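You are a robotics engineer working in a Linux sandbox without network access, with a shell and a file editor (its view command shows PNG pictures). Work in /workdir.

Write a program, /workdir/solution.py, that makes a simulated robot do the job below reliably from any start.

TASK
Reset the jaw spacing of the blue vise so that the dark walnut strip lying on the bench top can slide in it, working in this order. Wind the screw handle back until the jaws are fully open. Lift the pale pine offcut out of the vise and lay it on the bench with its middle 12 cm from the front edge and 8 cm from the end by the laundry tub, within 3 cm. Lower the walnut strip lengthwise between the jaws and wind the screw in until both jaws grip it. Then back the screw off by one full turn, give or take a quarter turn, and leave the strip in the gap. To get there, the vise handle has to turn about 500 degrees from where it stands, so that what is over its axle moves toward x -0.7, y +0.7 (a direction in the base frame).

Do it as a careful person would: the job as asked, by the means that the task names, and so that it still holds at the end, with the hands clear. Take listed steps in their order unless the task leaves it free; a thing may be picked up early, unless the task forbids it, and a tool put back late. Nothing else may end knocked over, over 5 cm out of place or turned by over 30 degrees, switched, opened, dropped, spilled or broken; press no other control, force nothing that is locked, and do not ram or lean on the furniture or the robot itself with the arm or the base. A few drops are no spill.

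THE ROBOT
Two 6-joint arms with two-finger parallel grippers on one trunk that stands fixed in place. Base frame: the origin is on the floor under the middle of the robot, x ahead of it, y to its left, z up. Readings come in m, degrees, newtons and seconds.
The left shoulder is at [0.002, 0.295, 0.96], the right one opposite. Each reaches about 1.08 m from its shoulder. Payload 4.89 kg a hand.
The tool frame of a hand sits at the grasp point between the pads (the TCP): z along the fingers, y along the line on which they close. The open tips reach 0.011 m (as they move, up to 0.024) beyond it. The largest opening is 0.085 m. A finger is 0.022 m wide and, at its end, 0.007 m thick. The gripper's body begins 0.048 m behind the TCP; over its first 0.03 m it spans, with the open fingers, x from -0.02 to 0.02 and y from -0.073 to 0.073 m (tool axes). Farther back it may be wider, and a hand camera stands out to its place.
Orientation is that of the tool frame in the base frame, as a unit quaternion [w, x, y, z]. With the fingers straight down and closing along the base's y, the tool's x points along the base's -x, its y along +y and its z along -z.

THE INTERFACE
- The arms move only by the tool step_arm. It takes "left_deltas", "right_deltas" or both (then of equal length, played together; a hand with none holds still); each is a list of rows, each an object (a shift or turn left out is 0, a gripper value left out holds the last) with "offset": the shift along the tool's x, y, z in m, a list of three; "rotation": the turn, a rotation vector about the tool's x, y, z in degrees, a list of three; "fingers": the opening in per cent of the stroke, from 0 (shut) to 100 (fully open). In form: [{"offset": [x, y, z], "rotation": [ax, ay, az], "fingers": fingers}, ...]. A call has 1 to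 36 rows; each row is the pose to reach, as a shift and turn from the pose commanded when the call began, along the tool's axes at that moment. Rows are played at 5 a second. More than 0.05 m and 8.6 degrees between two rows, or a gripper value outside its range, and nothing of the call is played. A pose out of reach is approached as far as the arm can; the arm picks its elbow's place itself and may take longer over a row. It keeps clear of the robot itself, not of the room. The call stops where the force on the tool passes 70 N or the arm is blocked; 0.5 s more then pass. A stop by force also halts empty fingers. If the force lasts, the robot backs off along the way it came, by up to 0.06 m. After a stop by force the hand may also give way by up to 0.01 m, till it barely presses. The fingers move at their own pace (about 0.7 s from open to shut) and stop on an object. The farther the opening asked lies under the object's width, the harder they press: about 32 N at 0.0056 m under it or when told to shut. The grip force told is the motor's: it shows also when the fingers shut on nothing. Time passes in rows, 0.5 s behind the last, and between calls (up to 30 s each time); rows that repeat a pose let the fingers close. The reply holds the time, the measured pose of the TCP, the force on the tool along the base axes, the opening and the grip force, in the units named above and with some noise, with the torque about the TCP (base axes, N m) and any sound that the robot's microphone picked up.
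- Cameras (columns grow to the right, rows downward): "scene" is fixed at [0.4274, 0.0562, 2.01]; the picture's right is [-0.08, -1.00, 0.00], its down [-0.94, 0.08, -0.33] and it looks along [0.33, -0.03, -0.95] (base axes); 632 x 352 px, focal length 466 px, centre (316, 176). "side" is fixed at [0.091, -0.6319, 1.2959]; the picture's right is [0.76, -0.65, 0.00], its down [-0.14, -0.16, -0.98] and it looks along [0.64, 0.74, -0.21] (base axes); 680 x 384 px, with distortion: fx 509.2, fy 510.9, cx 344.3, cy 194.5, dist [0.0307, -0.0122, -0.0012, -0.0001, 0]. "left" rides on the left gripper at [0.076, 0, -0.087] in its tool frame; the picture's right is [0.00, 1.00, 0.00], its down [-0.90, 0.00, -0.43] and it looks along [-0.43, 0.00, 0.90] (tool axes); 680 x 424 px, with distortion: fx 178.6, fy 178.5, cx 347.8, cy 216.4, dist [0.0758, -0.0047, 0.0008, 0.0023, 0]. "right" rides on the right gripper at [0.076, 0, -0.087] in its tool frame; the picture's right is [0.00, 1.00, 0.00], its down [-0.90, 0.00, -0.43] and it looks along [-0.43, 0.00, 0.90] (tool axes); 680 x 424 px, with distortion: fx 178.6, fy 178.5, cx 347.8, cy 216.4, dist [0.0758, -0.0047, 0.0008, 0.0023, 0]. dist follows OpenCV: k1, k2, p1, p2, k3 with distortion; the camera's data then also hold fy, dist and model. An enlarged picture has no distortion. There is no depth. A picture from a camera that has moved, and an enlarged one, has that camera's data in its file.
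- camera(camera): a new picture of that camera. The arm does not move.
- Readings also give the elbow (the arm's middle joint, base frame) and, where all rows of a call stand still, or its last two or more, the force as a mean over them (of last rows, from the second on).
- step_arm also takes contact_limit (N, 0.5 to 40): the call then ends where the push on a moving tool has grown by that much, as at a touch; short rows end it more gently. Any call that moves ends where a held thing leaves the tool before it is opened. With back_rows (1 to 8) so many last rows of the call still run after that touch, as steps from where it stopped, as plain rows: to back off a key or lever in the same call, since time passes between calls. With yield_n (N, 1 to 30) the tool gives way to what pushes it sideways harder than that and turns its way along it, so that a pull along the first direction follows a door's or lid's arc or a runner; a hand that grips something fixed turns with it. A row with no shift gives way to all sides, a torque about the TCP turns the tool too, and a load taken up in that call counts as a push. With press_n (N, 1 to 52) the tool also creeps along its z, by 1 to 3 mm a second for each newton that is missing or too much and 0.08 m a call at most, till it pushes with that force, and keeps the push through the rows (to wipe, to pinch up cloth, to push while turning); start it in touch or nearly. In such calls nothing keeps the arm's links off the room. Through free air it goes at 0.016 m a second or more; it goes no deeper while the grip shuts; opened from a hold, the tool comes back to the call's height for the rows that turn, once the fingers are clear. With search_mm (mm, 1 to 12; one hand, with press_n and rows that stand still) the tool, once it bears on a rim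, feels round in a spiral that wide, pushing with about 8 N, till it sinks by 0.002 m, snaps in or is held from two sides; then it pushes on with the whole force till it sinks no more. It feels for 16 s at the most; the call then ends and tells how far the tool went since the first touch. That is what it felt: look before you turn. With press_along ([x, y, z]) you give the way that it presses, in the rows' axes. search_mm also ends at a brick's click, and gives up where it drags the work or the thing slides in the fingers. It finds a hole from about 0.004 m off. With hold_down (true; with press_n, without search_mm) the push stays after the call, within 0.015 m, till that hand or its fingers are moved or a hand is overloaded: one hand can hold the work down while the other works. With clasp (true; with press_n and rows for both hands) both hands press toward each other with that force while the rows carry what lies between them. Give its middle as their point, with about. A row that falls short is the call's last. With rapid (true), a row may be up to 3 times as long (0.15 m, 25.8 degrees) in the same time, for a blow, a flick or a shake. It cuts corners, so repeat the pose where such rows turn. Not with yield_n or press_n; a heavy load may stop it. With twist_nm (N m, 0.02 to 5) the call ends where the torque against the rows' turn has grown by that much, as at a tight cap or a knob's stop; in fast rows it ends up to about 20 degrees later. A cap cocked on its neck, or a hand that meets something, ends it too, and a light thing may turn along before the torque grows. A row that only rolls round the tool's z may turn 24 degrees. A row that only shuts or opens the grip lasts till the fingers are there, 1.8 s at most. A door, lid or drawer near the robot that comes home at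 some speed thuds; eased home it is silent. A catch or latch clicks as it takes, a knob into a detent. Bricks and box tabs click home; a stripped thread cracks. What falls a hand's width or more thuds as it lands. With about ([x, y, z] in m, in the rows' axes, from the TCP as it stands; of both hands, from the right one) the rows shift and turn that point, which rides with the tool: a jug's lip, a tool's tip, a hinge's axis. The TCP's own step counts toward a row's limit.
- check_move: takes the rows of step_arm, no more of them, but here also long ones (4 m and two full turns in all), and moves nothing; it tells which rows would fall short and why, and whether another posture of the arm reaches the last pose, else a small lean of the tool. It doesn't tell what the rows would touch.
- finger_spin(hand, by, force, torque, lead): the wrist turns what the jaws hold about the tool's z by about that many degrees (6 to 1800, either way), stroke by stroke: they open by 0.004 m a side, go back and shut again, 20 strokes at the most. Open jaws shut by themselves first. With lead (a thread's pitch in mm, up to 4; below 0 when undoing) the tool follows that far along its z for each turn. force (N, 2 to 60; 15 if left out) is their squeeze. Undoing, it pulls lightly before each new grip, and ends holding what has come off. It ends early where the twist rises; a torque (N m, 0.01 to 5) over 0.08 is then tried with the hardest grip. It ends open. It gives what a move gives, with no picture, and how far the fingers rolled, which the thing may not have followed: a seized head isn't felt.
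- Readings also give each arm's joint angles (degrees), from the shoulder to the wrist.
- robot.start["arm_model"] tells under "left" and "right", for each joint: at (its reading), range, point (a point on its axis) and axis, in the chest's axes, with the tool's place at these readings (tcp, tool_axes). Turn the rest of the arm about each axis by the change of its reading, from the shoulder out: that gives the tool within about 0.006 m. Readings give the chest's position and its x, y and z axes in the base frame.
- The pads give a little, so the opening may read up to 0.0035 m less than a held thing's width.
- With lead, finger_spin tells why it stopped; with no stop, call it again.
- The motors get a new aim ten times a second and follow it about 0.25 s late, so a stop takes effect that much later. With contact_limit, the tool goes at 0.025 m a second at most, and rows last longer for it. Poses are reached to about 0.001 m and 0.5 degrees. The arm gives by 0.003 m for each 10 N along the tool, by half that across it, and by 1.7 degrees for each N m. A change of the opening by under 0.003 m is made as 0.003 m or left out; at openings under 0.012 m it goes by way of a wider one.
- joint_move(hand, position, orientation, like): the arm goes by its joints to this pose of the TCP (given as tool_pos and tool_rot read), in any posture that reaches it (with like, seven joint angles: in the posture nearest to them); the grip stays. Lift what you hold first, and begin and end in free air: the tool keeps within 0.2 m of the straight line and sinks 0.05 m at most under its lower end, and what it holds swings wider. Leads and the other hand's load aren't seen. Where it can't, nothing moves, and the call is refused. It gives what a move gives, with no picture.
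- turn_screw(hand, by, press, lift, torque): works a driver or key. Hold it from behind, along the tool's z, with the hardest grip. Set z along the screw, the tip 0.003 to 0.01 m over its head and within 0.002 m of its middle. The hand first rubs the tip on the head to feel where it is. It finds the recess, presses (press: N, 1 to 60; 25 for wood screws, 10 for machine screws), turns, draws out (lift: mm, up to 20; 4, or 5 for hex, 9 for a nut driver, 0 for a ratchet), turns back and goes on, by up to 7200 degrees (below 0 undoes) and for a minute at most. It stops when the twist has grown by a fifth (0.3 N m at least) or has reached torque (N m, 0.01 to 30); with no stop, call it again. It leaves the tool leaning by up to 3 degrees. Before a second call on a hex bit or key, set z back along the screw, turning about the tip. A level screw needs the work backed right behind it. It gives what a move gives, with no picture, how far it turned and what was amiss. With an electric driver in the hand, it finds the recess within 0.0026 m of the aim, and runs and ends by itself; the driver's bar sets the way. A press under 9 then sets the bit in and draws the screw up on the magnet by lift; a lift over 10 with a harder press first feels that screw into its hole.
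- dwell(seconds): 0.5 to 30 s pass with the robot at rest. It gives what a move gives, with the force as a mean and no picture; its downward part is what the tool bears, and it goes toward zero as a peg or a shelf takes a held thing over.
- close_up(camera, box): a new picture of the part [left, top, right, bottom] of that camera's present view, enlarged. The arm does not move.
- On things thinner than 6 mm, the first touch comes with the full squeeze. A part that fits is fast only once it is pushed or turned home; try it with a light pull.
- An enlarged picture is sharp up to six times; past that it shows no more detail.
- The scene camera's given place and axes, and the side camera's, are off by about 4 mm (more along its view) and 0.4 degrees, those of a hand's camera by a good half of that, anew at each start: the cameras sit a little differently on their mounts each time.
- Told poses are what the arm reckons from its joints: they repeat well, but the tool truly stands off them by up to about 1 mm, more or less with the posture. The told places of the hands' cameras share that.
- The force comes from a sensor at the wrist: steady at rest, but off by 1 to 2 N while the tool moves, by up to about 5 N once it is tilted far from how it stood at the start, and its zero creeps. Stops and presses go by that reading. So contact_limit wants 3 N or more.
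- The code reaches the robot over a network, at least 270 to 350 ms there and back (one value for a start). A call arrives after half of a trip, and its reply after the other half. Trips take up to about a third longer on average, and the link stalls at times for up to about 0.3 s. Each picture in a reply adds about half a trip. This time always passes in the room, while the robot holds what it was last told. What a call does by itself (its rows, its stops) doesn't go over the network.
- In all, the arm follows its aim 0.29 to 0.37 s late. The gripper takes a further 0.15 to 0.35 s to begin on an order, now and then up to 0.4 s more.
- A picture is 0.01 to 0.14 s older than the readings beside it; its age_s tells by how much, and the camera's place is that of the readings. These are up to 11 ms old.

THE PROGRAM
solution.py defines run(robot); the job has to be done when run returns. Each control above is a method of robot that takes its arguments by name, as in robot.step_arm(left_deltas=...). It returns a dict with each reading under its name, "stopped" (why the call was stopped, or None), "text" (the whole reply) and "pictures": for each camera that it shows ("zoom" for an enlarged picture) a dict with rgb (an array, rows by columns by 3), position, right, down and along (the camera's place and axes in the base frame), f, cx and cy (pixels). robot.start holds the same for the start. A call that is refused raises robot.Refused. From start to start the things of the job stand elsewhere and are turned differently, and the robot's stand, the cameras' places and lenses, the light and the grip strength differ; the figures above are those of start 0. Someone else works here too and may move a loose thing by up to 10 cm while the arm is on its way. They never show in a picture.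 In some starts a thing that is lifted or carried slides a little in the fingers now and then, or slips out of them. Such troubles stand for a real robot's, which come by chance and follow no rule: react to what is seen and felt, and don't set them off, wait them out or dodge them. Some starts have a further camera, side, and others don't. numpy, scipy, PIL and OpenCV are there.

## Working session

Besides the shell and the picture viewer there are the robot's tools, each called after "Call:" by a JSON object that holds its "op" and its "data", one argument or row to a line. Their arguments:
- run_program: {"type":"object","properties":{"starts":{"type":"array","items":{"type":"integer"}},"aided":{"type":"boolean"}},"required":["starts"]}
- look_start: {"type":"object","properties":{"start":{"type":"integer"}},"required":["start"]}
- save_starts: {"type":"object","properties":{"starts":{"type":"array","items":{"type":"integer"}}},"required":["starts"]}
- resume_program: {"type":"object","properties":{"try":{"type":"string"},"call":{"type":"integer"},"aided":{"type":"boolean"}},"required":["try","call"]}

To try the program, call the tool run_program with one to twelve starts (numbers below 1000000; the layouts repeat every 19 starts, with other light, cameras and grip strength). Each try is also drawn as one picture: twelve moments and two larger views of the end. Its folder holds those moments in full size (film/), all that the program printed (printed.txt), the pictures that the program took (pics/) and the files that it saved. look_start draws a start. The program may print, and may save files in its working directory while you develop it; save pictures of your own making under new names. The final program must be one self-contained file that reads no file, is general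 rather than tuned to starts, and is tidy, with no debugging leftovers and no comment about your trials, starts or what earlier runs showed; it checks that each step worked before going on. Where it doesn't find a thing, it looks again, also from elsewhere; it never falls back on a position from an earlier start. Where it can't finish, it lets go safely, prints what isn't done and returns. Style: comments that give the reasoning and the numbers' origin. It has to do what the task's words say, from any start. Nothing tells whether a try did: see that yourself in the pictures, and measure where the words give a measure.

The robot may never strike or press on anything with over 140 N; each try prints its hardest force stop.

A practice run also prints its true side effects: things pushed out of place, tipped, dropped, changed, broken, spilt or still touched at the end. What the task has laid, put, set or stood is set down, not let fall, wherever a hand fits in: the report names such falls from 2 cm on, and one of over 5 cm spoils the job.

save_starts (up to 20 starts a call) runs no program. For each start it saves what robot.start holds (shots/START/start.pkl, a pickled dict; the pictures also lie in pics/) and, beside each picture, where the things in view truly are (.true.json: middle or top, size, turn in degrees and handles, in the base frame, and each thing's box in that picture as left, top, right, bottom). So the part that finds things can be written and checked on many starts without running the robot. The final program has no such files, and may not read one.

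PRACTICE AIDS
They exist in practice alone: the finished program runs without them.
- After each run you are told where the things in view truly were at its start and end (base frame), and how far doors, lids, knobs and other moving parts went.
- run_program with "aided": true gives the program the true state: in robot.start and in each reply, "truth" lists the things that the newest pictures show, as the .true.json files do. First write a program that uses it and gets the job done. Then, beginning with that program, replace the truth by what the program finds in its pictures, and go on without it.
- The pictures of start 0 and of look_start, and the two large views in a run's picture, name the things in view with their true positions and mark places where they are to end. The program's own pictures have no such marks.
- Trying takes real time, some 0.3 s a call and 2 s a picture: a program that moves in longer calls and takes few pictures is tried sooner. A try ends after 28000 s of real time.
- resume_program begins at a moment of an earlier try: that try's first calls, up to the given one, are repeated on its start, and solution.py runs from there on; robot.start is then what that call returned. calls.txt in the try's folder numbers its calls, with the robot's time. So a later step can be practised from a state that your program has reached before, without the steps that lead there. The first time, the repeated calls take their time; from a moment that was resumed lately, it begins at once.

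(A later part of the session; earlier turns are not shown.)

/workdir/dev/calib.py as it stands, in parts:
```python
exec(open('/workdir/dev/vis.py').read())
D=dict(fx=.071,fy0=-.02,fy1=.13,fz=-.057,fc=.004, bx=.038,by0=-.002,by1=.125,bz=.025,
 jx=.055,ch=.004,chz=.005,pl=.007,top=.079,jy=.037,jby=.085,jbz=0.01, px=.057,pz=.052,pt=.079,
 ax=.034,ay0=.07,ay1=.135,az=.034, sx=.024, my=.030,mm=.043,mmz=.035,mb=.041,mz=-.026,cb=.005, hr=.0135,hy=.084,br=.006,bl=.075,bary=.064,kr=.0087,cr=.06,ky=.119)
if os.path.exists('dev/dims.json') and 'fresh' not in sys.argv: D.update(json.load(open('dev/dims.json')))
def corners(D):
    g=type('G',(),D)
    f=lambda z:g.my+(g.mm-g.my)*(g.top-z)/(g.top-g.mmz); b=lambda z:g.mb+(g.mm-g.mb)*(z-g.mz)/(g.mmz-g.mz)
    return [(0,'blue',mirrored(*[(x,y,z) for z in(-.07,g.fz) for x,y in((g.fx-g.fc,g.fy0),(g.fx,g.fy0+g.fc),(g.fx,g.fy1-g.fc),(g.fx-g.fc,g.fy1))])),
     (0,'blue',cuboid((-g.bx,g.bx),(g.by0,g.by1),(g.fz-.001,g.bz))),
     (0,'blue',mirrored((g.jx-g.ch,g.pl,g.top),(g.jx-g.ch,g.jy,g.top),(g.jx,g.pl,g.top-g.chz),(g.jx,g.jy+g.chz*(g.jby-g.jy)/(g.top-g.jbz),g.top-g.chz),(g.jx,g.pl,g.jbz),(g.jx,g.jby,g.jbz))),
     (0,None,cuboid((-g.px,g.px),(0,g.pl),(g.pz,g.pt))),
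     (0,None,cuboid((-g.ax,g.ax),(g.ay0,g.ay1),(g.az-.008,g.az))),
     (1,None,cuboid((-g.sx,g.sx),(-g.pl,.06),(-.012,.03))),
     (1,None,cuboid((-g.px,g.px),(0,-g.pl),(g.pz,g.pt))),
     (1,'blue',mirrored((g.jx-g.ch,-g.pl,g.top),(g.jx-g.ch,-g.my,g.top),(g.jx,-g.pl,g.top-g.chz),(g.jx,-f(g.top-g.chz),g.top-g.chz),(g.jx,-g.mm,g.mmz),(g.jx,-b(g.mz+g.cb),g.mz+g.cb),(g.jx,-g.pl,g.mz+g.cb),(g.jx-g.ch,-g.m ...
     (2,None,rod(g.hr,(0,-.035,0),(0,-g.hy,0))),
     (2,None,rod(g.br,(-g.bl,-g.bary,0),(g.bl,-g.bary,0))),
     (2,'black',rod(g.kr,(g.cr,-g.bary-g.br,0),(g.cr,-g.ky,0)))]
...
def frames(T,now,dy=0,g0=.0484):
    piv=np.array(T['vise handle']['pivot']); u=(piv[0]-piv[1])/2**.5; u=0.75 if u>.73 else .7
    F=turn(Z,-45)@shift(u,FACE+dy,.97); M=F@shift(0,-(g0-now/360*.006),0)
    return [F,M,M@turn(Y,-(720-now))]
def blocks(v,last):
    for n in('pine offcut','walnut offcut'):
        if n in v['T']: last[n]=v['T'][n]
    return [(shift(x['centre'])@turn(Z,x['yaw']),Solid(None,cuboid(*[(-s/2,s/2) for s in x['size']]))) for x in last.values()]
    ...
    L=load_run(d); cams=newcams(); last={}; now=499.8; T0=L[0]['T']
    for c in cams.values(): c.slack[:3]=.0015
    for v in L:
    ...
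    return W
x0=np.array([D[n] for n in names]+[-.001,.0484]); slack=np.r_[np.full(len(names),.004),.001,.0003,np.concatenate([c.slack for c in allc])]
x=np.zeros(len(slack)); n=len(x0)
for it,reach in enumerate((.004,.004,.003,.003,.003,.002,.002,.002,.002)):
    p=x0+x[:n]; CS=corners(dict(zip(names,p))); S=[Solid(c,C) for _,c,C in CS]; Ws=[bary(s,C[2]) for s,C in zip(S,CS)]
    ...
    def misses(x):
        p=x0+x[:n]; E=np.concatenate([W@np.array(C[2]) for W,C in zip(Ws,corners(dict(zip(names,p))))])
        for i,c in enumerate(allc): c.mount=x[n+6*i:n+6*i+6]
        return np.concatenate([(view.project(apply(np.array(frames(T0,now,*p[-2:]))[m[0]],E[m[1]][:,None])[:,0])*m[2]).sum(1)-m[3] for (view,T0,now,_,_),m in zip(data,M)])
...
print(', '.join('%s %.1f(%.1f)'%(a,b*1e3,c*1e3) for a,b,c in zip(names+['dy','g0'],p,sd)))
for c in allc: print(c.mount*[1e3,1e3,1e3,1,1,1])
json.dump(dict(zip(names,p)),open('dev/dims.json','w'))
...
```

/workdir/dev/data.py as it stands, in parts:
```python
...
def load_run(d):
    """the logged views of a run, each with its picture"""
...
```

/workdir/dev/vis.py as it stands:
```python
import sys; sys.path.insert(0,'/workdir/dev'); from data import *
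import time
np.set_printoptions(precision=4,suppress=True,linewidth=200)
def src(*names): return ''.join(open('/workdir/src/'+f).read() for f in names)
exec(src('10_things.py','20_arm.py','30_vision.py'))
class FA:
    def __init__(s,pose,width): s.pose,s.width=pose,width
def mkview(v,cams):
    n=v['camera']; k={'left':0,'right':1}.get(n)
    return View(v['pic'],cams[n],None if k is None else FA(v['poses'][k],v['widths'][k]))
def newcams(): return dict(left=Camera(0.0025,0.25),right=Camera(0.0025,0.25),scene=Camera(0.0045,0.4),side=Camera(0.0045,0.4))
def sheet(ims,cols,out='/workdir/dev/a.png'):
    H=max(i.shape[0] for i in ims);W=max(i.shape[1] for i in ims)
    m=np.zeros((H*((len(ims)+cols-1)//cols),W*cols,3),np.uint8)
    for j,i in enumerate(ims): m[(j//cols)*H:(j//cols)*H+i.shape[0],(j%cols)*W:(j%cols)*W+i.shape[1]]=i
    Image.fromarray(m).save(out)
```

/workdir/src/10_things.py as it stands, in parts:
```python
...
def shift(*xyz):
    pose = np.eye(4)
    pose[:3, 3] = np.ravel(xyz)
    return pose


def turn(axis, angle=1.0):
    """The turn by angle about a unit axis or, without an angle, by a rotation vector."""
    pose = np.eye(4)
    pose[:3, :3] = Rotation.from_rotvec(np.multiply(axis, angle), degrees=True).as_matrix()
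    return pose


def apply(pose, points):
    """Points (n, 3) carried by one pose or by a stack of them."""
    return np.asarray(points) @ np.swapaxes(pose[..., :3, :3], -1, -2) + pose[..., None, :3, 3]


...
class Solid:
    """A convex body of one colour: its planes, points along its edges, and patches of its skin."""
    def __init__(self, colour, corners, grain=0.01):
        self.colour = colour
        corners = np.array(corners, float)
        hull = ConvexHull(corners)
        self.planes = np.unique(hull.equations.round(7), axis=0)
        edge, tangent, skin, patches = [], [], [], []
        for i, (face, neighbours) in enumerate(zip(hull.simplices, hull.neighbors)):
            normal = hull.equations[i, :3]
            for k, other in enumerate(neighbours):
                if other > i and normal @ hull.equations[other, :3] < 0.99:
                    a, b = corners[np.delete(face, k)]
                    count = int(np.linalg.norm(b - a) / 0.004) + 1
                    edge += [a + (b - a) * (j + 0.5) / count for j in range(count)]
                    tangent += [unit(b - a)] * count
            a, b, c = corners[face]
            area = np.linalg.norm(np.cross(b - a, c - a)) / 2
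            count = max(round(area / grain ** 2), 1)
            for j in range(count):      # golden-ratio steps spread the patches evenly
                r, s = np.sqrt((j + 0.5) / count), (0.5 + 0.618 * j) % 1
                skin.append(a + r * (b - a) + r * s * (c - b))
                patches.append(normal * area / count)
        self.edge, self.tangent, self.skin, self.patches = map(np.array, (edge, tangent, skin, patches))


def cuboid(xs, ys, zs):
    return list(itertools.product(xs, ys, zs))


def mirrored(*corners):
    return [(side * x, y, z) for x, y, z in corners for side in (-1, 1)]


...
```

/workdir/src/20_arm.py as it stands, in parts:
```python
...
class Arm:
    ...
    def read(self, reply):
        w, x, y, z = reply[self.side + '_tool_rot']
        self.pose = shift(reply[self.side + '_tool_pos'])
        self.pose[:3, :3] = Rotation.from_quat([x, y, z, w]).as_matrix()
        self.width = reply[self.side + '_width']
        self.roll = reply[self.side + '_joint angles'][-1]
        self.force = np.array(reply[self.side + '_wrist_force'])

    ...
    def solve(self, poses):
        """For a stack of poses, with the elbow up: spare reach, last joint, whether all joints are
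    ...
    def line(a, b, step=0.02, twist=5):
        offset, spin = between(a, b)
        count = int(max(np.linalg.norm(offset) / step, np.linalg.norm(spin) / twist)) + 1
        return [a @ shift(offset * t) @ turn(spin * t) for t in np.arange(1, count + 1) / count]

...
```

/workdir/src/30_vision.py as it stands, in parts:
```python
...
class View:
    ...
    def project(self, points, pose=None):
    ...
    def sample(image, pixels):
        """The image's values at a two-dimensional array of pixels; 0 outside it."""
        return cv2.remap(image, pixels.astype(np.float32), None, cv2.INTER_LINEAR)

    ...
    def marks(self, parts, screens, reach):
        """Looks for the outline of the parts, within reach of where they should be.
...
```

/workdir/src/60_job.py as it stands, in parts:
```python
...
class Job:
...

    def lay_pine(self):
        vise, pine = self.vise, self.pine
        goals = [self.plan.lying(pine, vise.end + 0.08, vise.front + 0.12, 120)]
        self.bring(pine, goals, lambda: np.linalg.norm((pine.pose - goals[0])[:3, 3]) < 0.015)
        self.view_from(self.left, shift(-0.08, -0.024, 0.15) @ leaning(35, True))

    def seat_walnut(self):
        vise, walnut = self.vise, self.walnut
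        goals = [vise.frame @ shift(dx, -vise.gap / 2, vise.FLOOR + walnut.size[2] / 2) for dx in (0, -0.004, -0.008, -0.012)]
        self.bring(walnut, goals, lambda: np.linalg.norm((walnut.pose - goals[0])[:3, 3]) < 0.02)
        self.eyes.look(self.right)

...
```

View /workdir/dev/a.png

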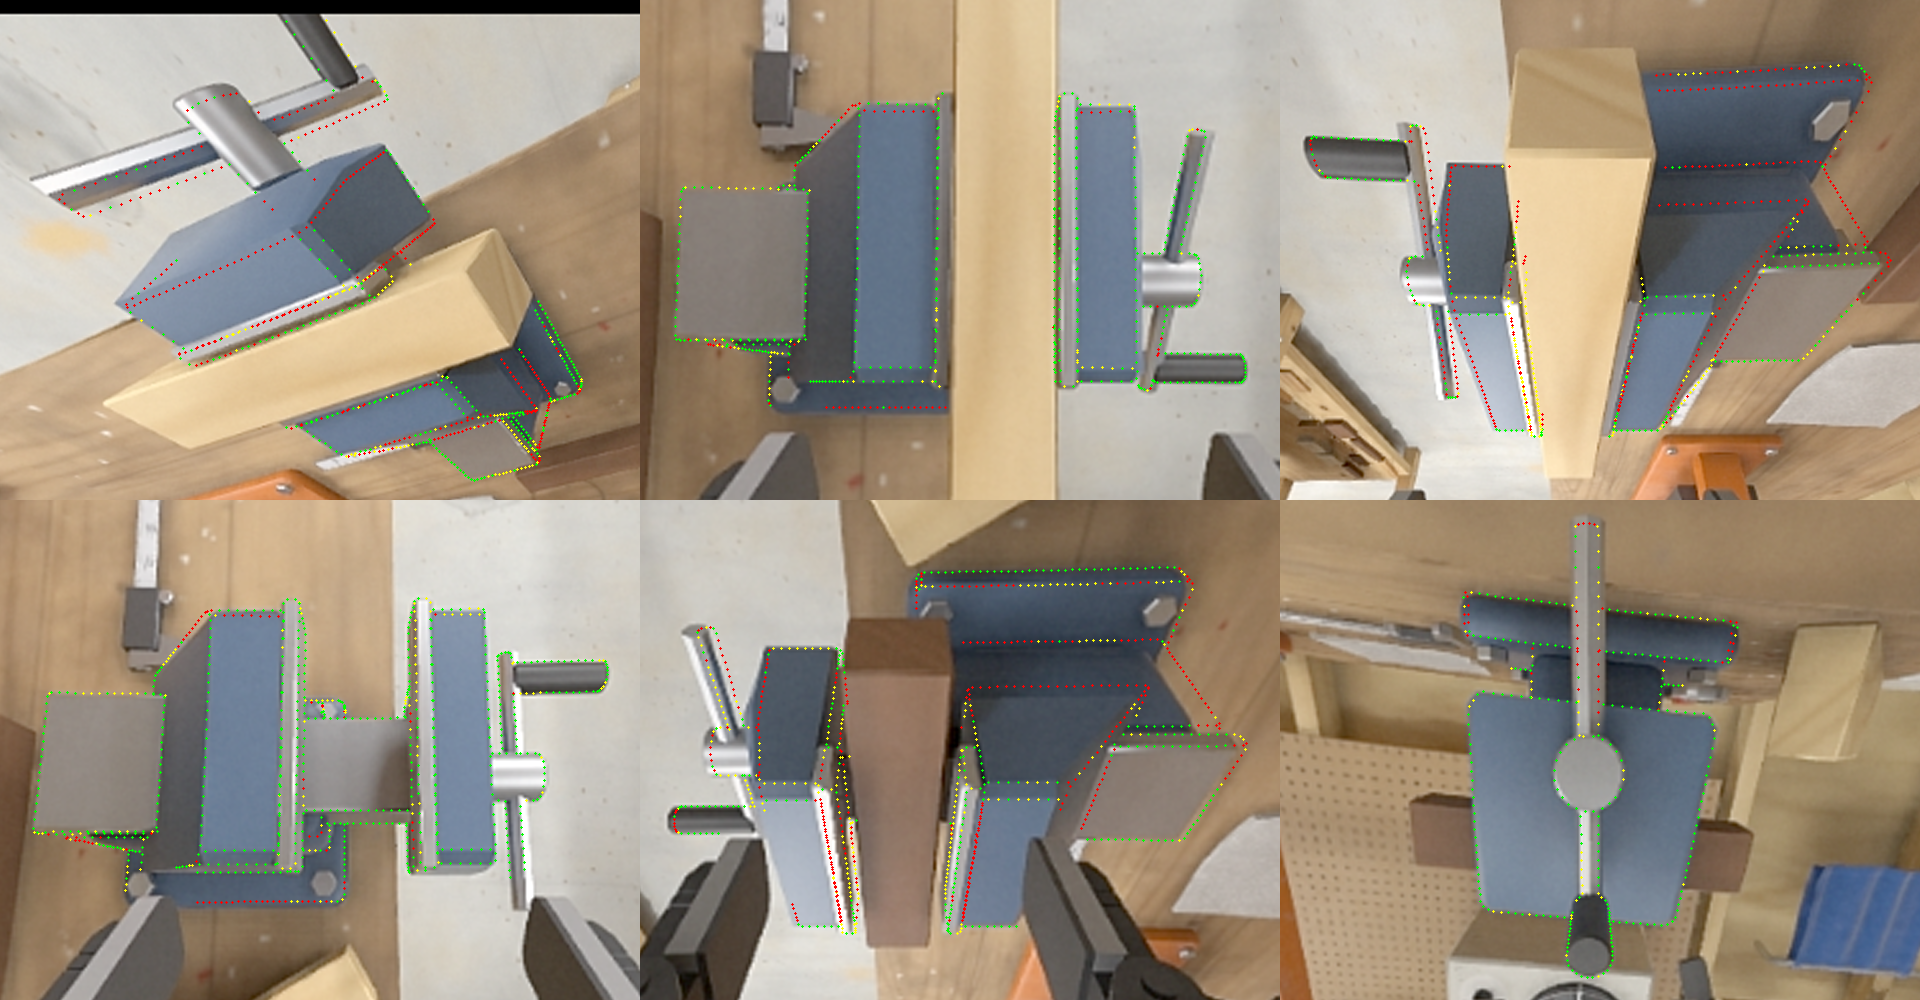

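```bash
cd /workdir; cat > dev/t3.py <<'E'
exec(open('/workdir/dev/vis.py').read())
ims=[]
for r in ('runs/015_start2','runs/015_start1','runs/015_start4'):
  L=load_run(r)
  for v in L:
    if v['camera']=='left' and v['tag']=='survey':
        p=v['pic']; print(r,os.path.basename(v['file']),{k:p[k] for k in p if k not in('rgb','right','down','along')})
        cam=np.linalg.inv(v['poses'][0])@mkview(v,newcams()).told; print(cam[:3,3], Rotation.from_matrix(cam[:3,:3]).as_rotvec(degrees=True))
        if len(ims)<6:
            w=mkview(v,newcams()); F=turn(Z,-45)@shift(.7,.5734,.97)
            for h,(x0,x1,y0,y1) in ((-.07,(-.4,.4,-.25,.3)),):
                xs=np.arange(x0,x1,.001); ys=np.arange(y1,y0,-.001); P=np.stack(np.meshgrid(xs,ys,[h]),-1)[:,:,0]
                im=w.sample(w.rgb,w.project(apply(F,P))).astype(np.uint8).copy()
                cv2.line(im,(0,int(round((y1+.0534)*1000))),(800,int(round((y1+.0534)*1000))),(255,0,0),1); cv2.line(im,(150,0),(150,550),(255,0,0),1)
                ims.append(im)
sheet(ims,2)
E
python3 dev/t3.py
```

```text
runs/015_start2 003_left.png {'position': array([ 0.7091, -0.0044,  1.2247]), 'f': 178.6, 'cx': 347.8, 'cy': 216.4, 'fy': 178.5, 'dist': array([ 0.0758, -0.0047,  0.0008,  0.0023,  0.    ]), 'model': 'radial', 'age_s': 0.08}
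[ 0.0765 -0.0005 -0.0864] [-20.1617 -20.0193  88.2814]
runs/015_start2 016_left.png {'position': array([ 0.8435, -0.0664,  1.2531]), 'f': 178.6, 'cx': 347.8, 'cy': 216.4, 'fy': 178.5, 'dist': array([ 0.0758, -0.0047,  0.0008,  0.0023,  0.    ]), 'model': 'radial', 'age_s': 0.108}
[ 0.0758  0.0007 -0.0869] [-19.9731 -20.0234  88.4187]
runs/015_start2 021_left.png {'position': array([0.7684, 0.0071, 1.1669]), 'f': 178.6, 'cx': 347.8, 'cy': 216.4, 'fy': 178.5, 'dist': array([ 0.0758, -0.0047,  0.0008,  0.0023,  0.    ]), 'model': 'radial', 'age_s': 0.081}
[ 0.0756 -0.0002 -0.0868] [-19.9822 -20.0873  88.3421]
runs/015_start1 003_left.png {'position': array([ 0.7102, -0.0045,  1.2254]), 'f': 178.6, 'cx': 347.8, 'cy': 216.4, 'fy': 178.5, 'dist': array([ 0.0758, -0.0047,  0.0008,  0.0023,  0.    ]), 'model': 'radial', 'age_s': 0.052}
[ 0.0756 -0.0002 -0.087 ] [-19.8311 -20.0491  88.4676]
runs/015_start1 016_left.png {'position': array([ 0.8432, -0.0652,  1.2534]), 'f': 178.6, 'cx': 347.8, 'cy': 216.4, 'fy': 178.5, 'dist': array([ 0.0758, -0.0047,  0.0008,  0.0023,  0.    ]), 'model': 'radial', 'age_s': 0.045}
[ 0.076  -0.0002 -0.0862] [-19.9244 -19.9132  88.4922]
runs/015_start1 021_left.png {'position': array([0.7696, 0.0068, 1.1678]), 'f': 178.6, 'cx': 347.8, 'cy': 216.4, 'fy': 178.5, 'dist': array([ 0.0758, -0.0047,  0.0008,  0.0023,  0.    ]), 'model': 'radial', 'age_s': 0.05}
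[ 0.0756  0.     -0.0867] [-19.9539 -20.0328  88.3651]
runs/015_start4 003_left.png {'position': array([ 0.7099, -0.005 ,  1.2257]), 'f': 178.6, 'cx': 347.8, 'cy': 216.4, 'fy': 178.5, 'dist': array([ 0.0758, -0.0047,  0.0008,  0.0023,  0.    ]), 'model': 'radial', 'age_s': 0.039}
[ 0.0756 -0.0004 -0.0871] [-20.0556 -19.8903  88.3803]
runs/015_start4 018_left.png {'position': array([ 0.8429, -0.0657,  1.2531]), 'f': 178.6, 'cx': 347.8, 'cy': 216.4, 'fy': 178.5, 'dist': array([ 0.0758, -0.0047,  0.0008,  0.0023,  0.    ]), 'model': 'radial', 'age_s': 0.021}
[ 0.0756 -0.0003 -0.0864] [-20.0494 -20.0053  88.354 ]
runs/015_start4 022_left.png {'position': array([0.769 , 0.008 , 1.1672]), 'f': 178.6, 'cx': 347.8, 'cy': 216.4, 'fy': 178.5, 'dist': array([ 0.0758, -0.0047,  0.0008,  0.0023,  0.    ]), 'model': 'radial', 'age_s': 0.034}
[ 0.0753  0.0002 -0.0866] [-19.995  -20.0012  88.3652]
```

View /workdir/dev/a.png

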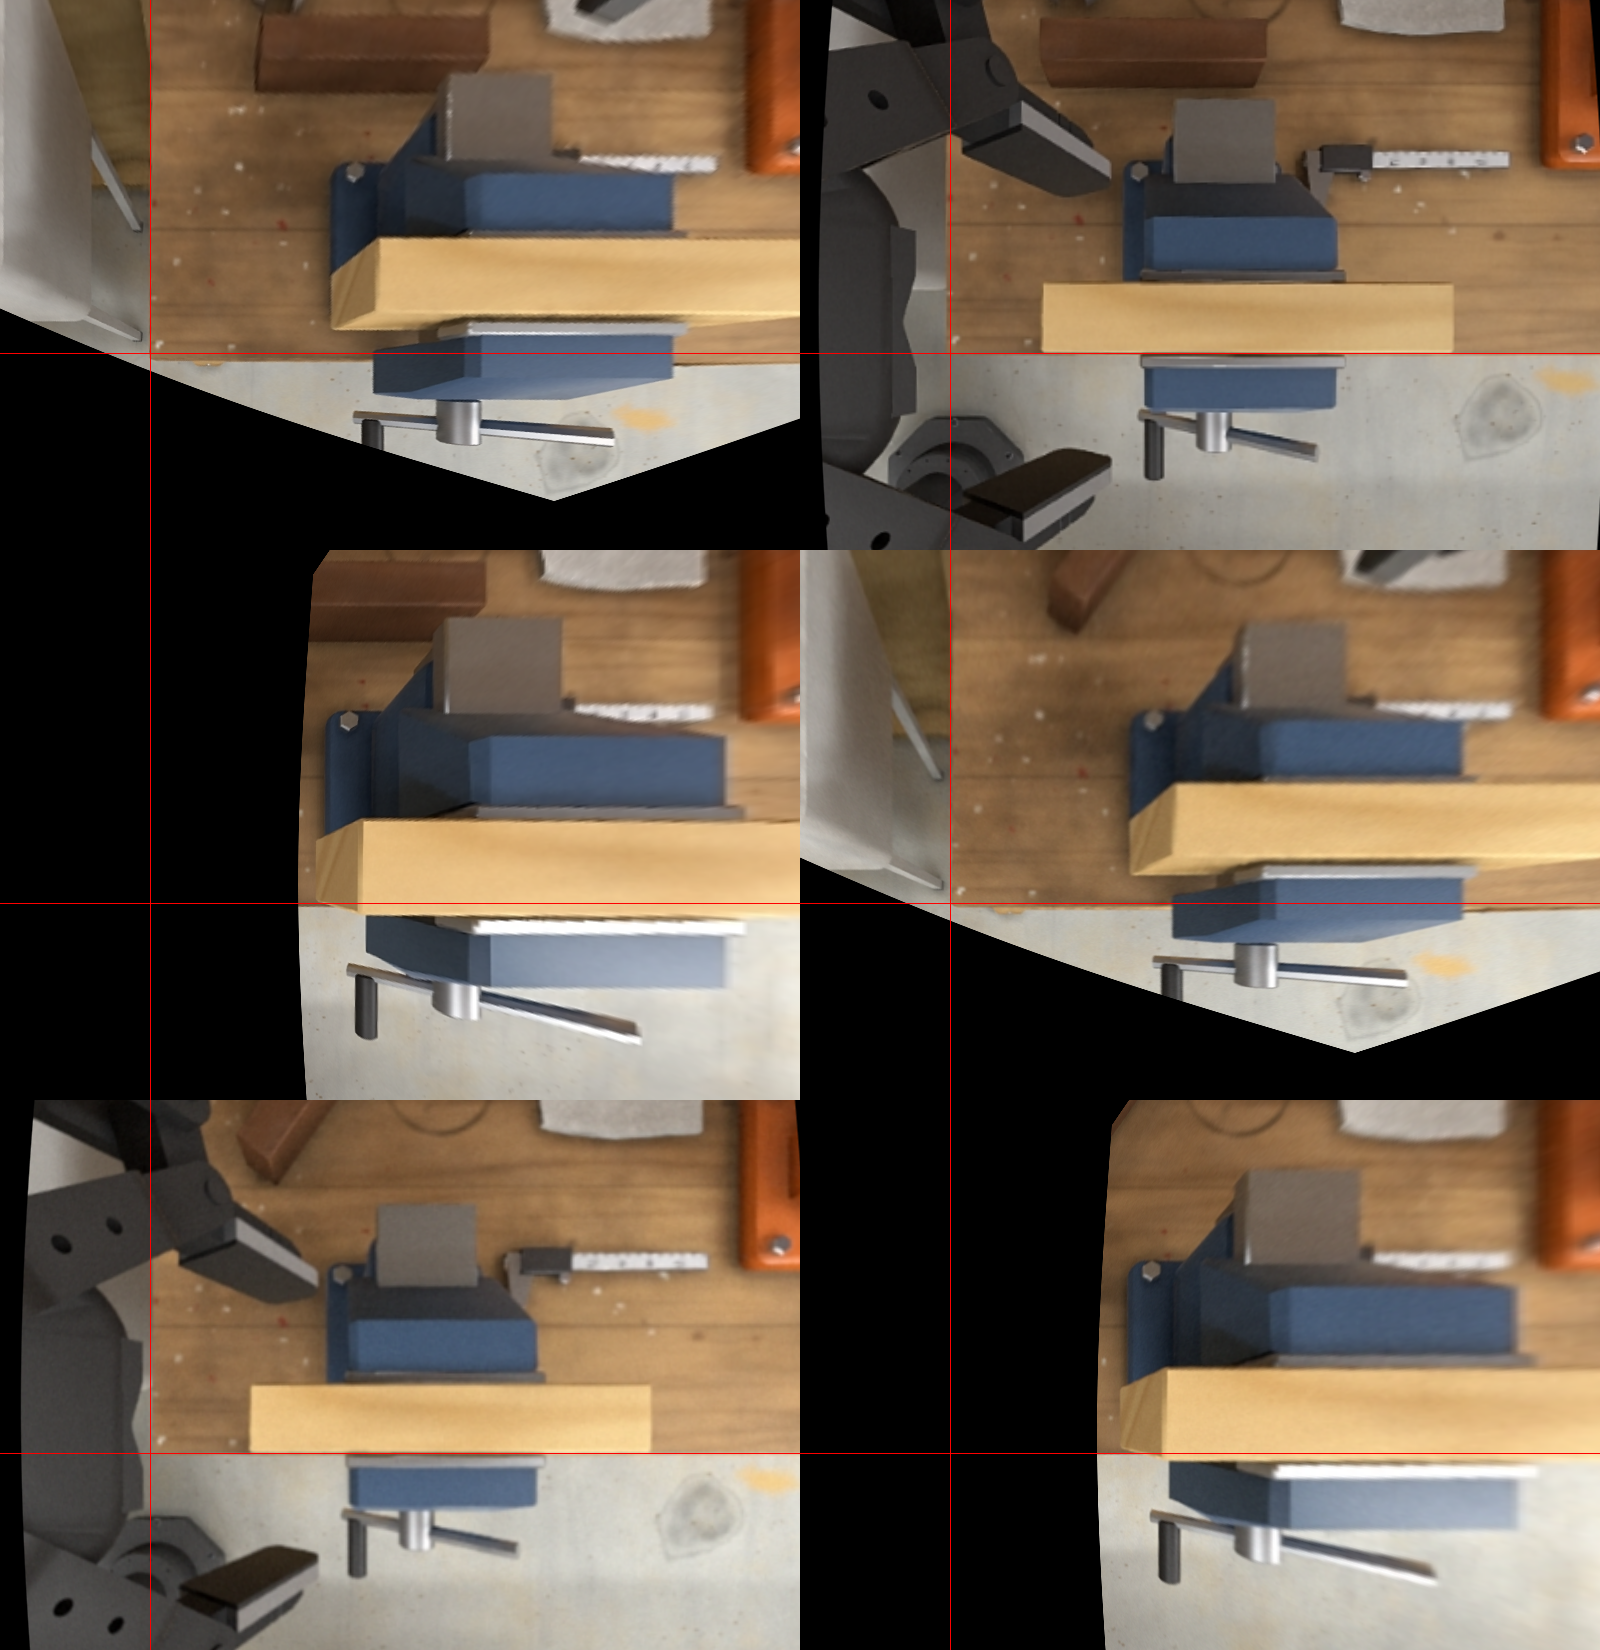

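```bash
cd /workdir; sed -i 's/hull.equations\[other, :3\] < 0.99:/hull.equations[other, :3] < 0.9995:/' src/10_things.py
python3 - <<'E'
s=open('dev/calib.py').read()
s=s.replace("for c in cams.values(): c.slack[:3]=.0015","for c in cams.values(): c.slack=np.array([.0013,.0013,.004,.15,.15,.15,.004 if 'f' in sys.argv else 1e-6]); c.fs=0")
s=s.replace("for i,c in enumerate(allc): c.mount=x[n+6*i:n+6*i+6]","for i,c in enumerate(allc): c.mount=x[n+7*i:n+7*i+6]; c.fs=x[n+7*i+6]\n        for d in data: d[0].focal=np.array([178.6,178.5])*(1+d[0].camera.fs)")
s=s.replace("print(c.mount*[1e3,1e3,1e3,1,1,1])","print(c.mount*[1e3,1e3,1e3,1,1,1],round(c.fs,4))")
s=s.replace("(.004,.004,.003,.003,.003,.002,.002,.002,.002)","(.008,.008,.006,.006,.005,.004,.004,.003,.003,.003,.002,.002,.002,.002)")
s=s.replace("np.full(len(names),.004)","[.0003 if k in('br','cr','bl') else .003 for k in names]").replace(">.36",">.38")
s=s.replace("fy0=-.02,fy1=.13,fz=-.057","fy0=-.017,fy1=.13,fz=-.053").replace("top=.079,jy=.037,jby=.085,jbz=0.01, px=.057,pz=.052,pt=.079","top=.080,jy=.037,jby=.089,jbz=0.015, px=.057,pz=.058,pt=.081").replace("ax=.034,ay0=.07,ay1=.135,az=.034","ax=.0355,ay0=.074,ay1=.132,az=.035").replace("hy=.084","hy=.078").replace("by1=.125,bz","by1=.125,by2=.1,bz")
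s=s.replace("cuboid((-g.bx,g.bx),(g.by0,g.by1),(g.fz-.001,g.bz))","mirrored((g.bx,g.by0,g.fz-.001),(g.bx,g.by2,g.fz-.001),(g.bx,g.by0,g.bz),(g.bx,g.by2,g.bz))")
open('dev/calib.py','w').write(s)
E
python3 dev/calib.py fresh f| tail -n 10; python3 dev/calib.py fresh | tail -n 10
```

```text
0.002 41364 0.6824291654578861 0.4409350545721793
fx 71.4(0.1), fy0 -15.9(0.3), fy1 130.6(0.1), fz -53.0(0.1), fc 3.5(0.3), bx 38.1(0.2), by0 -3.0(0.5), by1 125.0(3.0), by2 99.2(0.4), bz 28.9(0.4), jx 54.2(0.1), ch 0.7(0.2), chz 3.7(0.4), pl 6.7(0.1), top 78.2(0.2), jy 37.7(0.2), jby 85.3(0.3), jbz 22.3(0.2), px 56.9(0.3), pz 57.8(0.4), pt 80.6(0.3), ax 34.9(0.1), ay0 73.5(0.3), ay1 130.6(0.2), az 35.2(0.2), sx 24.6(0.4), my 29.6(0.2), mm 40.4(0.4), mmz 34.9(0.8), mb 42.3(0.5), mz -25.9(0.2), cb 5.7(0.6), hr 13.4(0.2), hy 77.8(0.3), br 4.6(0.1), bl 75.0(0.2), bary 64.7(0.2), kr 8.9(0.1), cr 60.1(0.1), ky 117.7(0.3), dy -1.0(0.1), g0 48.8(0.1)
[-0.0124  0.1183  0.7399 -0.0767 -0.0516  0.0743] 0.0027
[ 0.8259  0.7595  0.0633 -0.0094  0.0488  0.01  ] 0.0004
[-0.2573 -1.182   6.5979 -0.0305  0.0652  0.0432] 0.0005
[ 0.7963 -0.1071  2.2875  0.0044  0.1519 -0.0554] 0.0009
[ 1.1259  0.1462  2.2476  0.0494 -0.0336  0.0861] 0.0002
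[ 1.1078  1.2952 -1.4422 -0.0647  0.0889  0.0495] 0.0005
[-0.0559  0.0536  1.5326 -0.0664  0.0013  0.0425] 0.0016
[ 0.2052  1.0609  0.7617 -0.0326  0.0112  0.0755] -0.0004
0.002 41420 0.6810960888459682 0.44193444575401486
fx 71.5(0.1), fy0 -15.9(0.3), fy1 130.6(0.1), fz -53.0(0.1), fc 3.4(0.3), bx 38.1(0.2), by0 -3.0(0.5), by1 125.0(3.0), by2 99.2(0.4), bz 29.0(0.3), jx 54.2(0.1), ch 0.6(0.2), chz 3.7(0.4), pl 6.7(0.1), top 78.2(0.2), jy 37.7(0.2), jby 85.4(0.3), jbz 22.3(0.2), px 56.9(0.3), pz 57.9(0.4), pt 80.6(0.3), ax 34.9(0.1), ay0 73.5(0.3), ay1 130.6(0.1), az 35.3(0.2), sx 24.6(0.4), my 29.6(0.2), mm 40.5(0.4), mmz 34.7(0.8), mb 42.3(0.5), mz -25.9(0.2), cb 5.7(0.6), hr 13.4(0.2), hy 77.8(0.3), br 4.6(0.1), bl 75.0(0.2), bary 64.7(0.2), kr 8.9(0.1), cr 60.1(0.1), ky 117.8(0.3), dy -1.0(0.1), g0 48.8(0.1)
[-0.0238  0.1665  1.1825 -0.0666 -0.0483  0.0781] 0.0
[ 0.8257  0.7588  0.1847 -0.01    0.05    0.0114] 0.0
[-0.3162 -1.1382  6.6219 -0.0262  0.0768  0.0459] 0.0
[ 0.8064 -0.1291  2.543   0.0008  0.1502 -0.0589] 0.0
[ 1.1187  0.1842  2.2168  0.0507 -0.0314  0.0875] 0.0
[ 1.1216  1.274  -1.2986 -0.0688  0.0848  0.0482] 0.0
[-0.0782  0.0808  1.7015 -0.0664  0.0119  0.031 ] 0.0
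[ 0.1912  1.0767  0.5739 -0.033   0.011   0.0747] -0.0
```

View /workdir/dev/a.png

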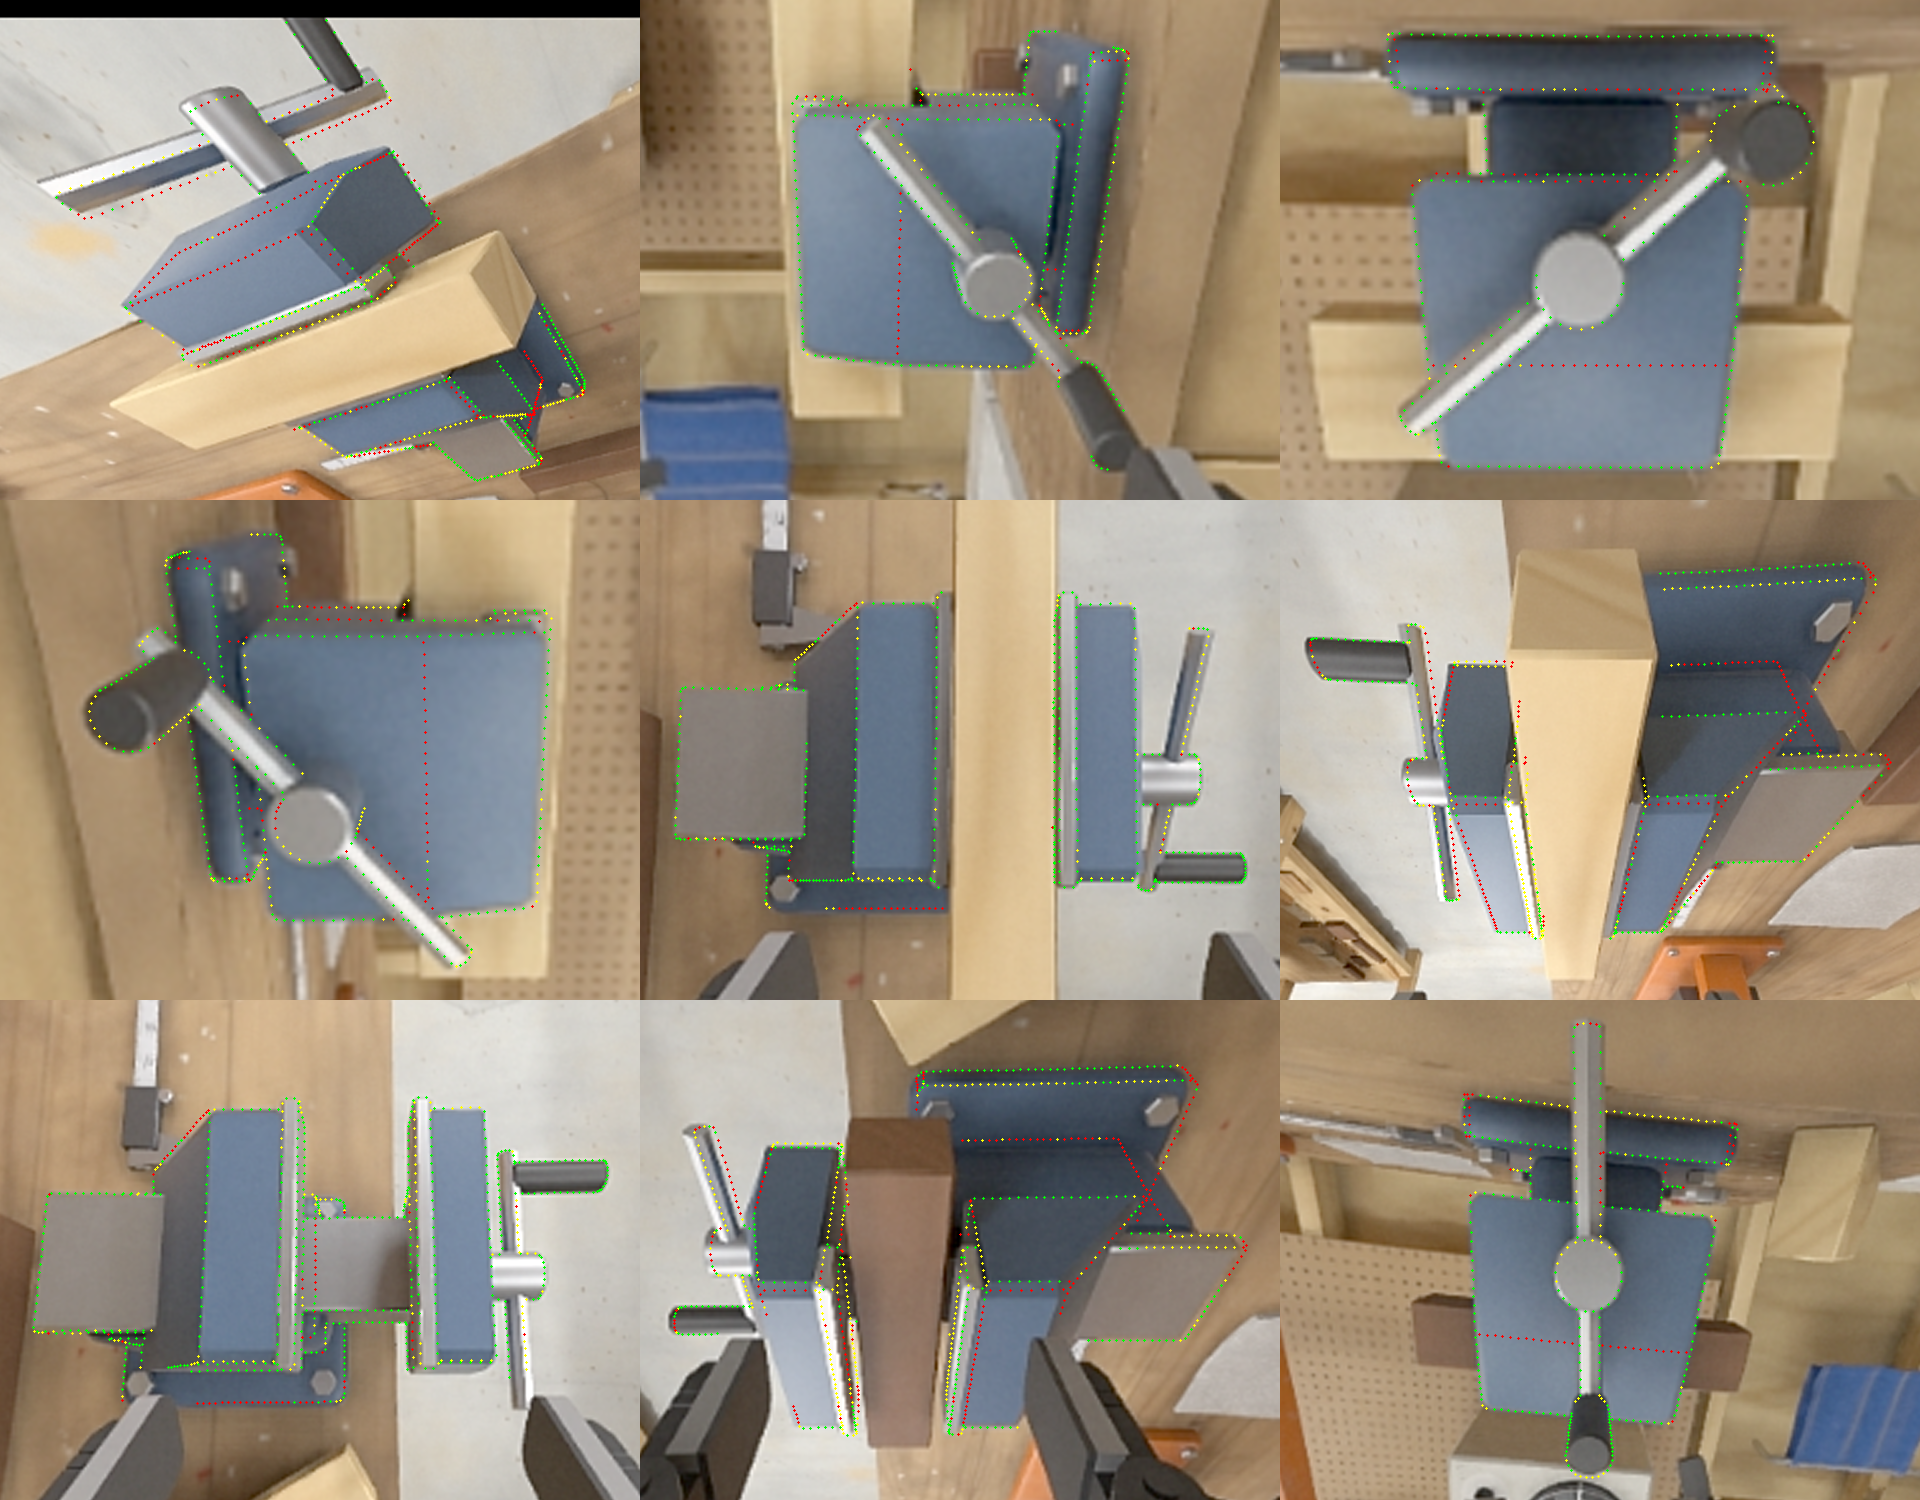

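```bash
cd /workdir; cat > dev/t4.py <<'E'
exec(open('/workdir/dev/vis.py').read())
src_=open('dev/calib.py').read(); exec(src_[src_.index('D=dict'):src_.index('data=[]')])
run=sys.argv[1]
L=load_run(run); cams=newcams(); cam=cams['left']; cam.slack=np.array([.002,.002,.005,.2,.2,.2]); last={}; now=499.8; T0=L[0]['T']; CS=corners(D); S=[Solid(None,C) for _,c,C in CS]
bench=(turn(Z,-45),Solid('wood',cuboid((.45,1.1),(.52,1.0),(.87,.9)),.1))
data=[]
for v in L:
    if 'vise handle' in v['T']: now=v['T']['vise handle']['now']
    b=blocks(v,last)
    if v['camera']!='left' or v['tag'] not in('survey','lay_pine','seat_walnut') or v['widths'][0]<.05: continue
    for (p,s),n in zip(b,last): s.colour=n.split()[0]
    Fr=frames(T0,now); data.append((mkview(v,cams),b,[(Fr[c[0]],s) for c,s in zip(CS,S)],v['file']))
x=np.zeros(6)
for reach in(.012,.008,.006,.004,.003,.003):
    M=[]
    for view,b,scr,f in data:
        m=view.marks(b,scr+[bench],reach); P=apply(np.array([p for p,_ in b])[m[0]],m[1][:,None])[:,0]
        m2=view.marks([bench],scr+b,reach); P2=apply(bench[0],m2[1]); k=((abs(m2[1][:,0]-.45)<1e-4)|(abs(m2[1][:,1]-.52)<1e-4))&(m2[1][:,2]>.899)
        M.append((np.r_[P,P2[k]],np.r_[m[2],m2[2][k]],np.r_[m[3],m2[3][k]],np.r_[m[4],m2[4][k]]))
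    def misses(x):
        cam.mount=x; return np.concatenate([(d[0].project(m[0])*m[1]).sum(1)-m[2] for d,m in zip(data,M)])
    w=np.concatenate([m[3] for m in M])
    for scale in np.array([4,2,1,1])*max(.6,reach/.004):
        r=misses(x); J=np.transpose([misses(x+.01*s)-r for s in np.diag(cam.slack)])/.01; t=w/(1+(r/scale)**2)**2; N=J.T@(J*t[:,None])+np.eye(6); x=x-cam.slack*np.linalg.solve(N,J.T@(t*r)+x/cam.slack)
    r=misses(x); print(reach,x*[1e3,1e3,1e3,1,1,1],np.median(abs(r[w>.3])))
k=0; ims=[]
for (view,b,scr,f),m in zip(data,M):
    rr=r[k:k+len(m[3])]; k+=len(m[3]); im=(255*(view.rgb/255)**.65).astype(np.uint8); q=view.project(m[0])
    for a,n,e,ww in zip(q,m[1],rr,m[3]):
        if ww>.3: cv2.line(im,tuple(np.round(a).astype(int).tolist()),tuple(np.round(a-n*e*6).astype(int).tolist()),(0,255,0) if abs(e)<.7 else (255,0,0),1)
    for p,s in scr[8:]:
        for a in view.project(apply(p,s.edge)): cv2.circle(im,tuple(np.round(a).astype(int).tolist()),0,(255,0,255),-1)
    ims.append(im)
sheet(ims[:12],3)
E
for r in 1 4 2; do python3 dev/t4.py runs/015_start$r; done
```

```text
0.012 [ 0.6102  1.126  -0.4609 -0.0003 -0.0704 -0.0364] 0.5792360895041213
0.008 [ 0.6066  1.123  -0.5011 -0.0005 -0.0774 -0.0238] 0.5584651038193442
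0.006 [ 0.6158  1.0954 -0.5274 -0.0045 -0.0845 -0.014 ] 0.5489616506246762
0.004 [ 0.585   1.1251 -0.5941 -0.0006 -0.0961  0.0011] 0.510000735768493
0.003 [ 0.5308  1.1631 -0.6632 -0.0003 -0.1047  0.0155] 0.48135931434805457
0.003 [ 0.5112  1.1633 -0.6711 -0.0022 -0.1049  0.0172] 0.47945418280284
0.012 [ 1.2596  2.9132  1.0431  0.2839  0.0078 -0.065 ] 0.557166973453505
0.008 [ 1.2534  3.109   1.0315  0.3066  0.0087 -0.0574] 0.5184869120900544
0.006 [ 1.1984  3.1879  0.9942  0.3091  0.0131 -0.048 ] 0.5022209017990633
0.004 [ 1.1124  3.2557  0.924   0.3047  0.0218 -0.0346] 0.4704872297365341
0.003 [ 1.0211  3.2924  0.895   0.298   0.0283 -0.0266] 0.4427754009416276
0.003 [ 0.9932  3.2938  0.8966  0.296   0.0311 -0.0241] 0.4409489375713349
0.012 [ 2.4434  0.6768  5.2928  0.1835 -0.2152 -0.0214] 0.8679065990262842
0.008 [ 2.6864  0.7294  5.626   0.2114 -0.2378 -0.0645] 0.8549478778424486
0.006 [ 2.9763  0.5979  5.7163  0.2041 -0.2859 -0.0741] 0.8150662365504928
0.004 [ 3.2958  0.402   5.8158  0.1872 -0.3376 -0.0832] 0.6866229515471787
0.003 [ 3.3372  0.3665  5.7634  0.1846 -0.3352 -0.0775] 0.6164548297202117
0.003 [ 3.351   0.3507  5.7212  0.185  -0.333  -0.0781] 0.6123455509679729
```

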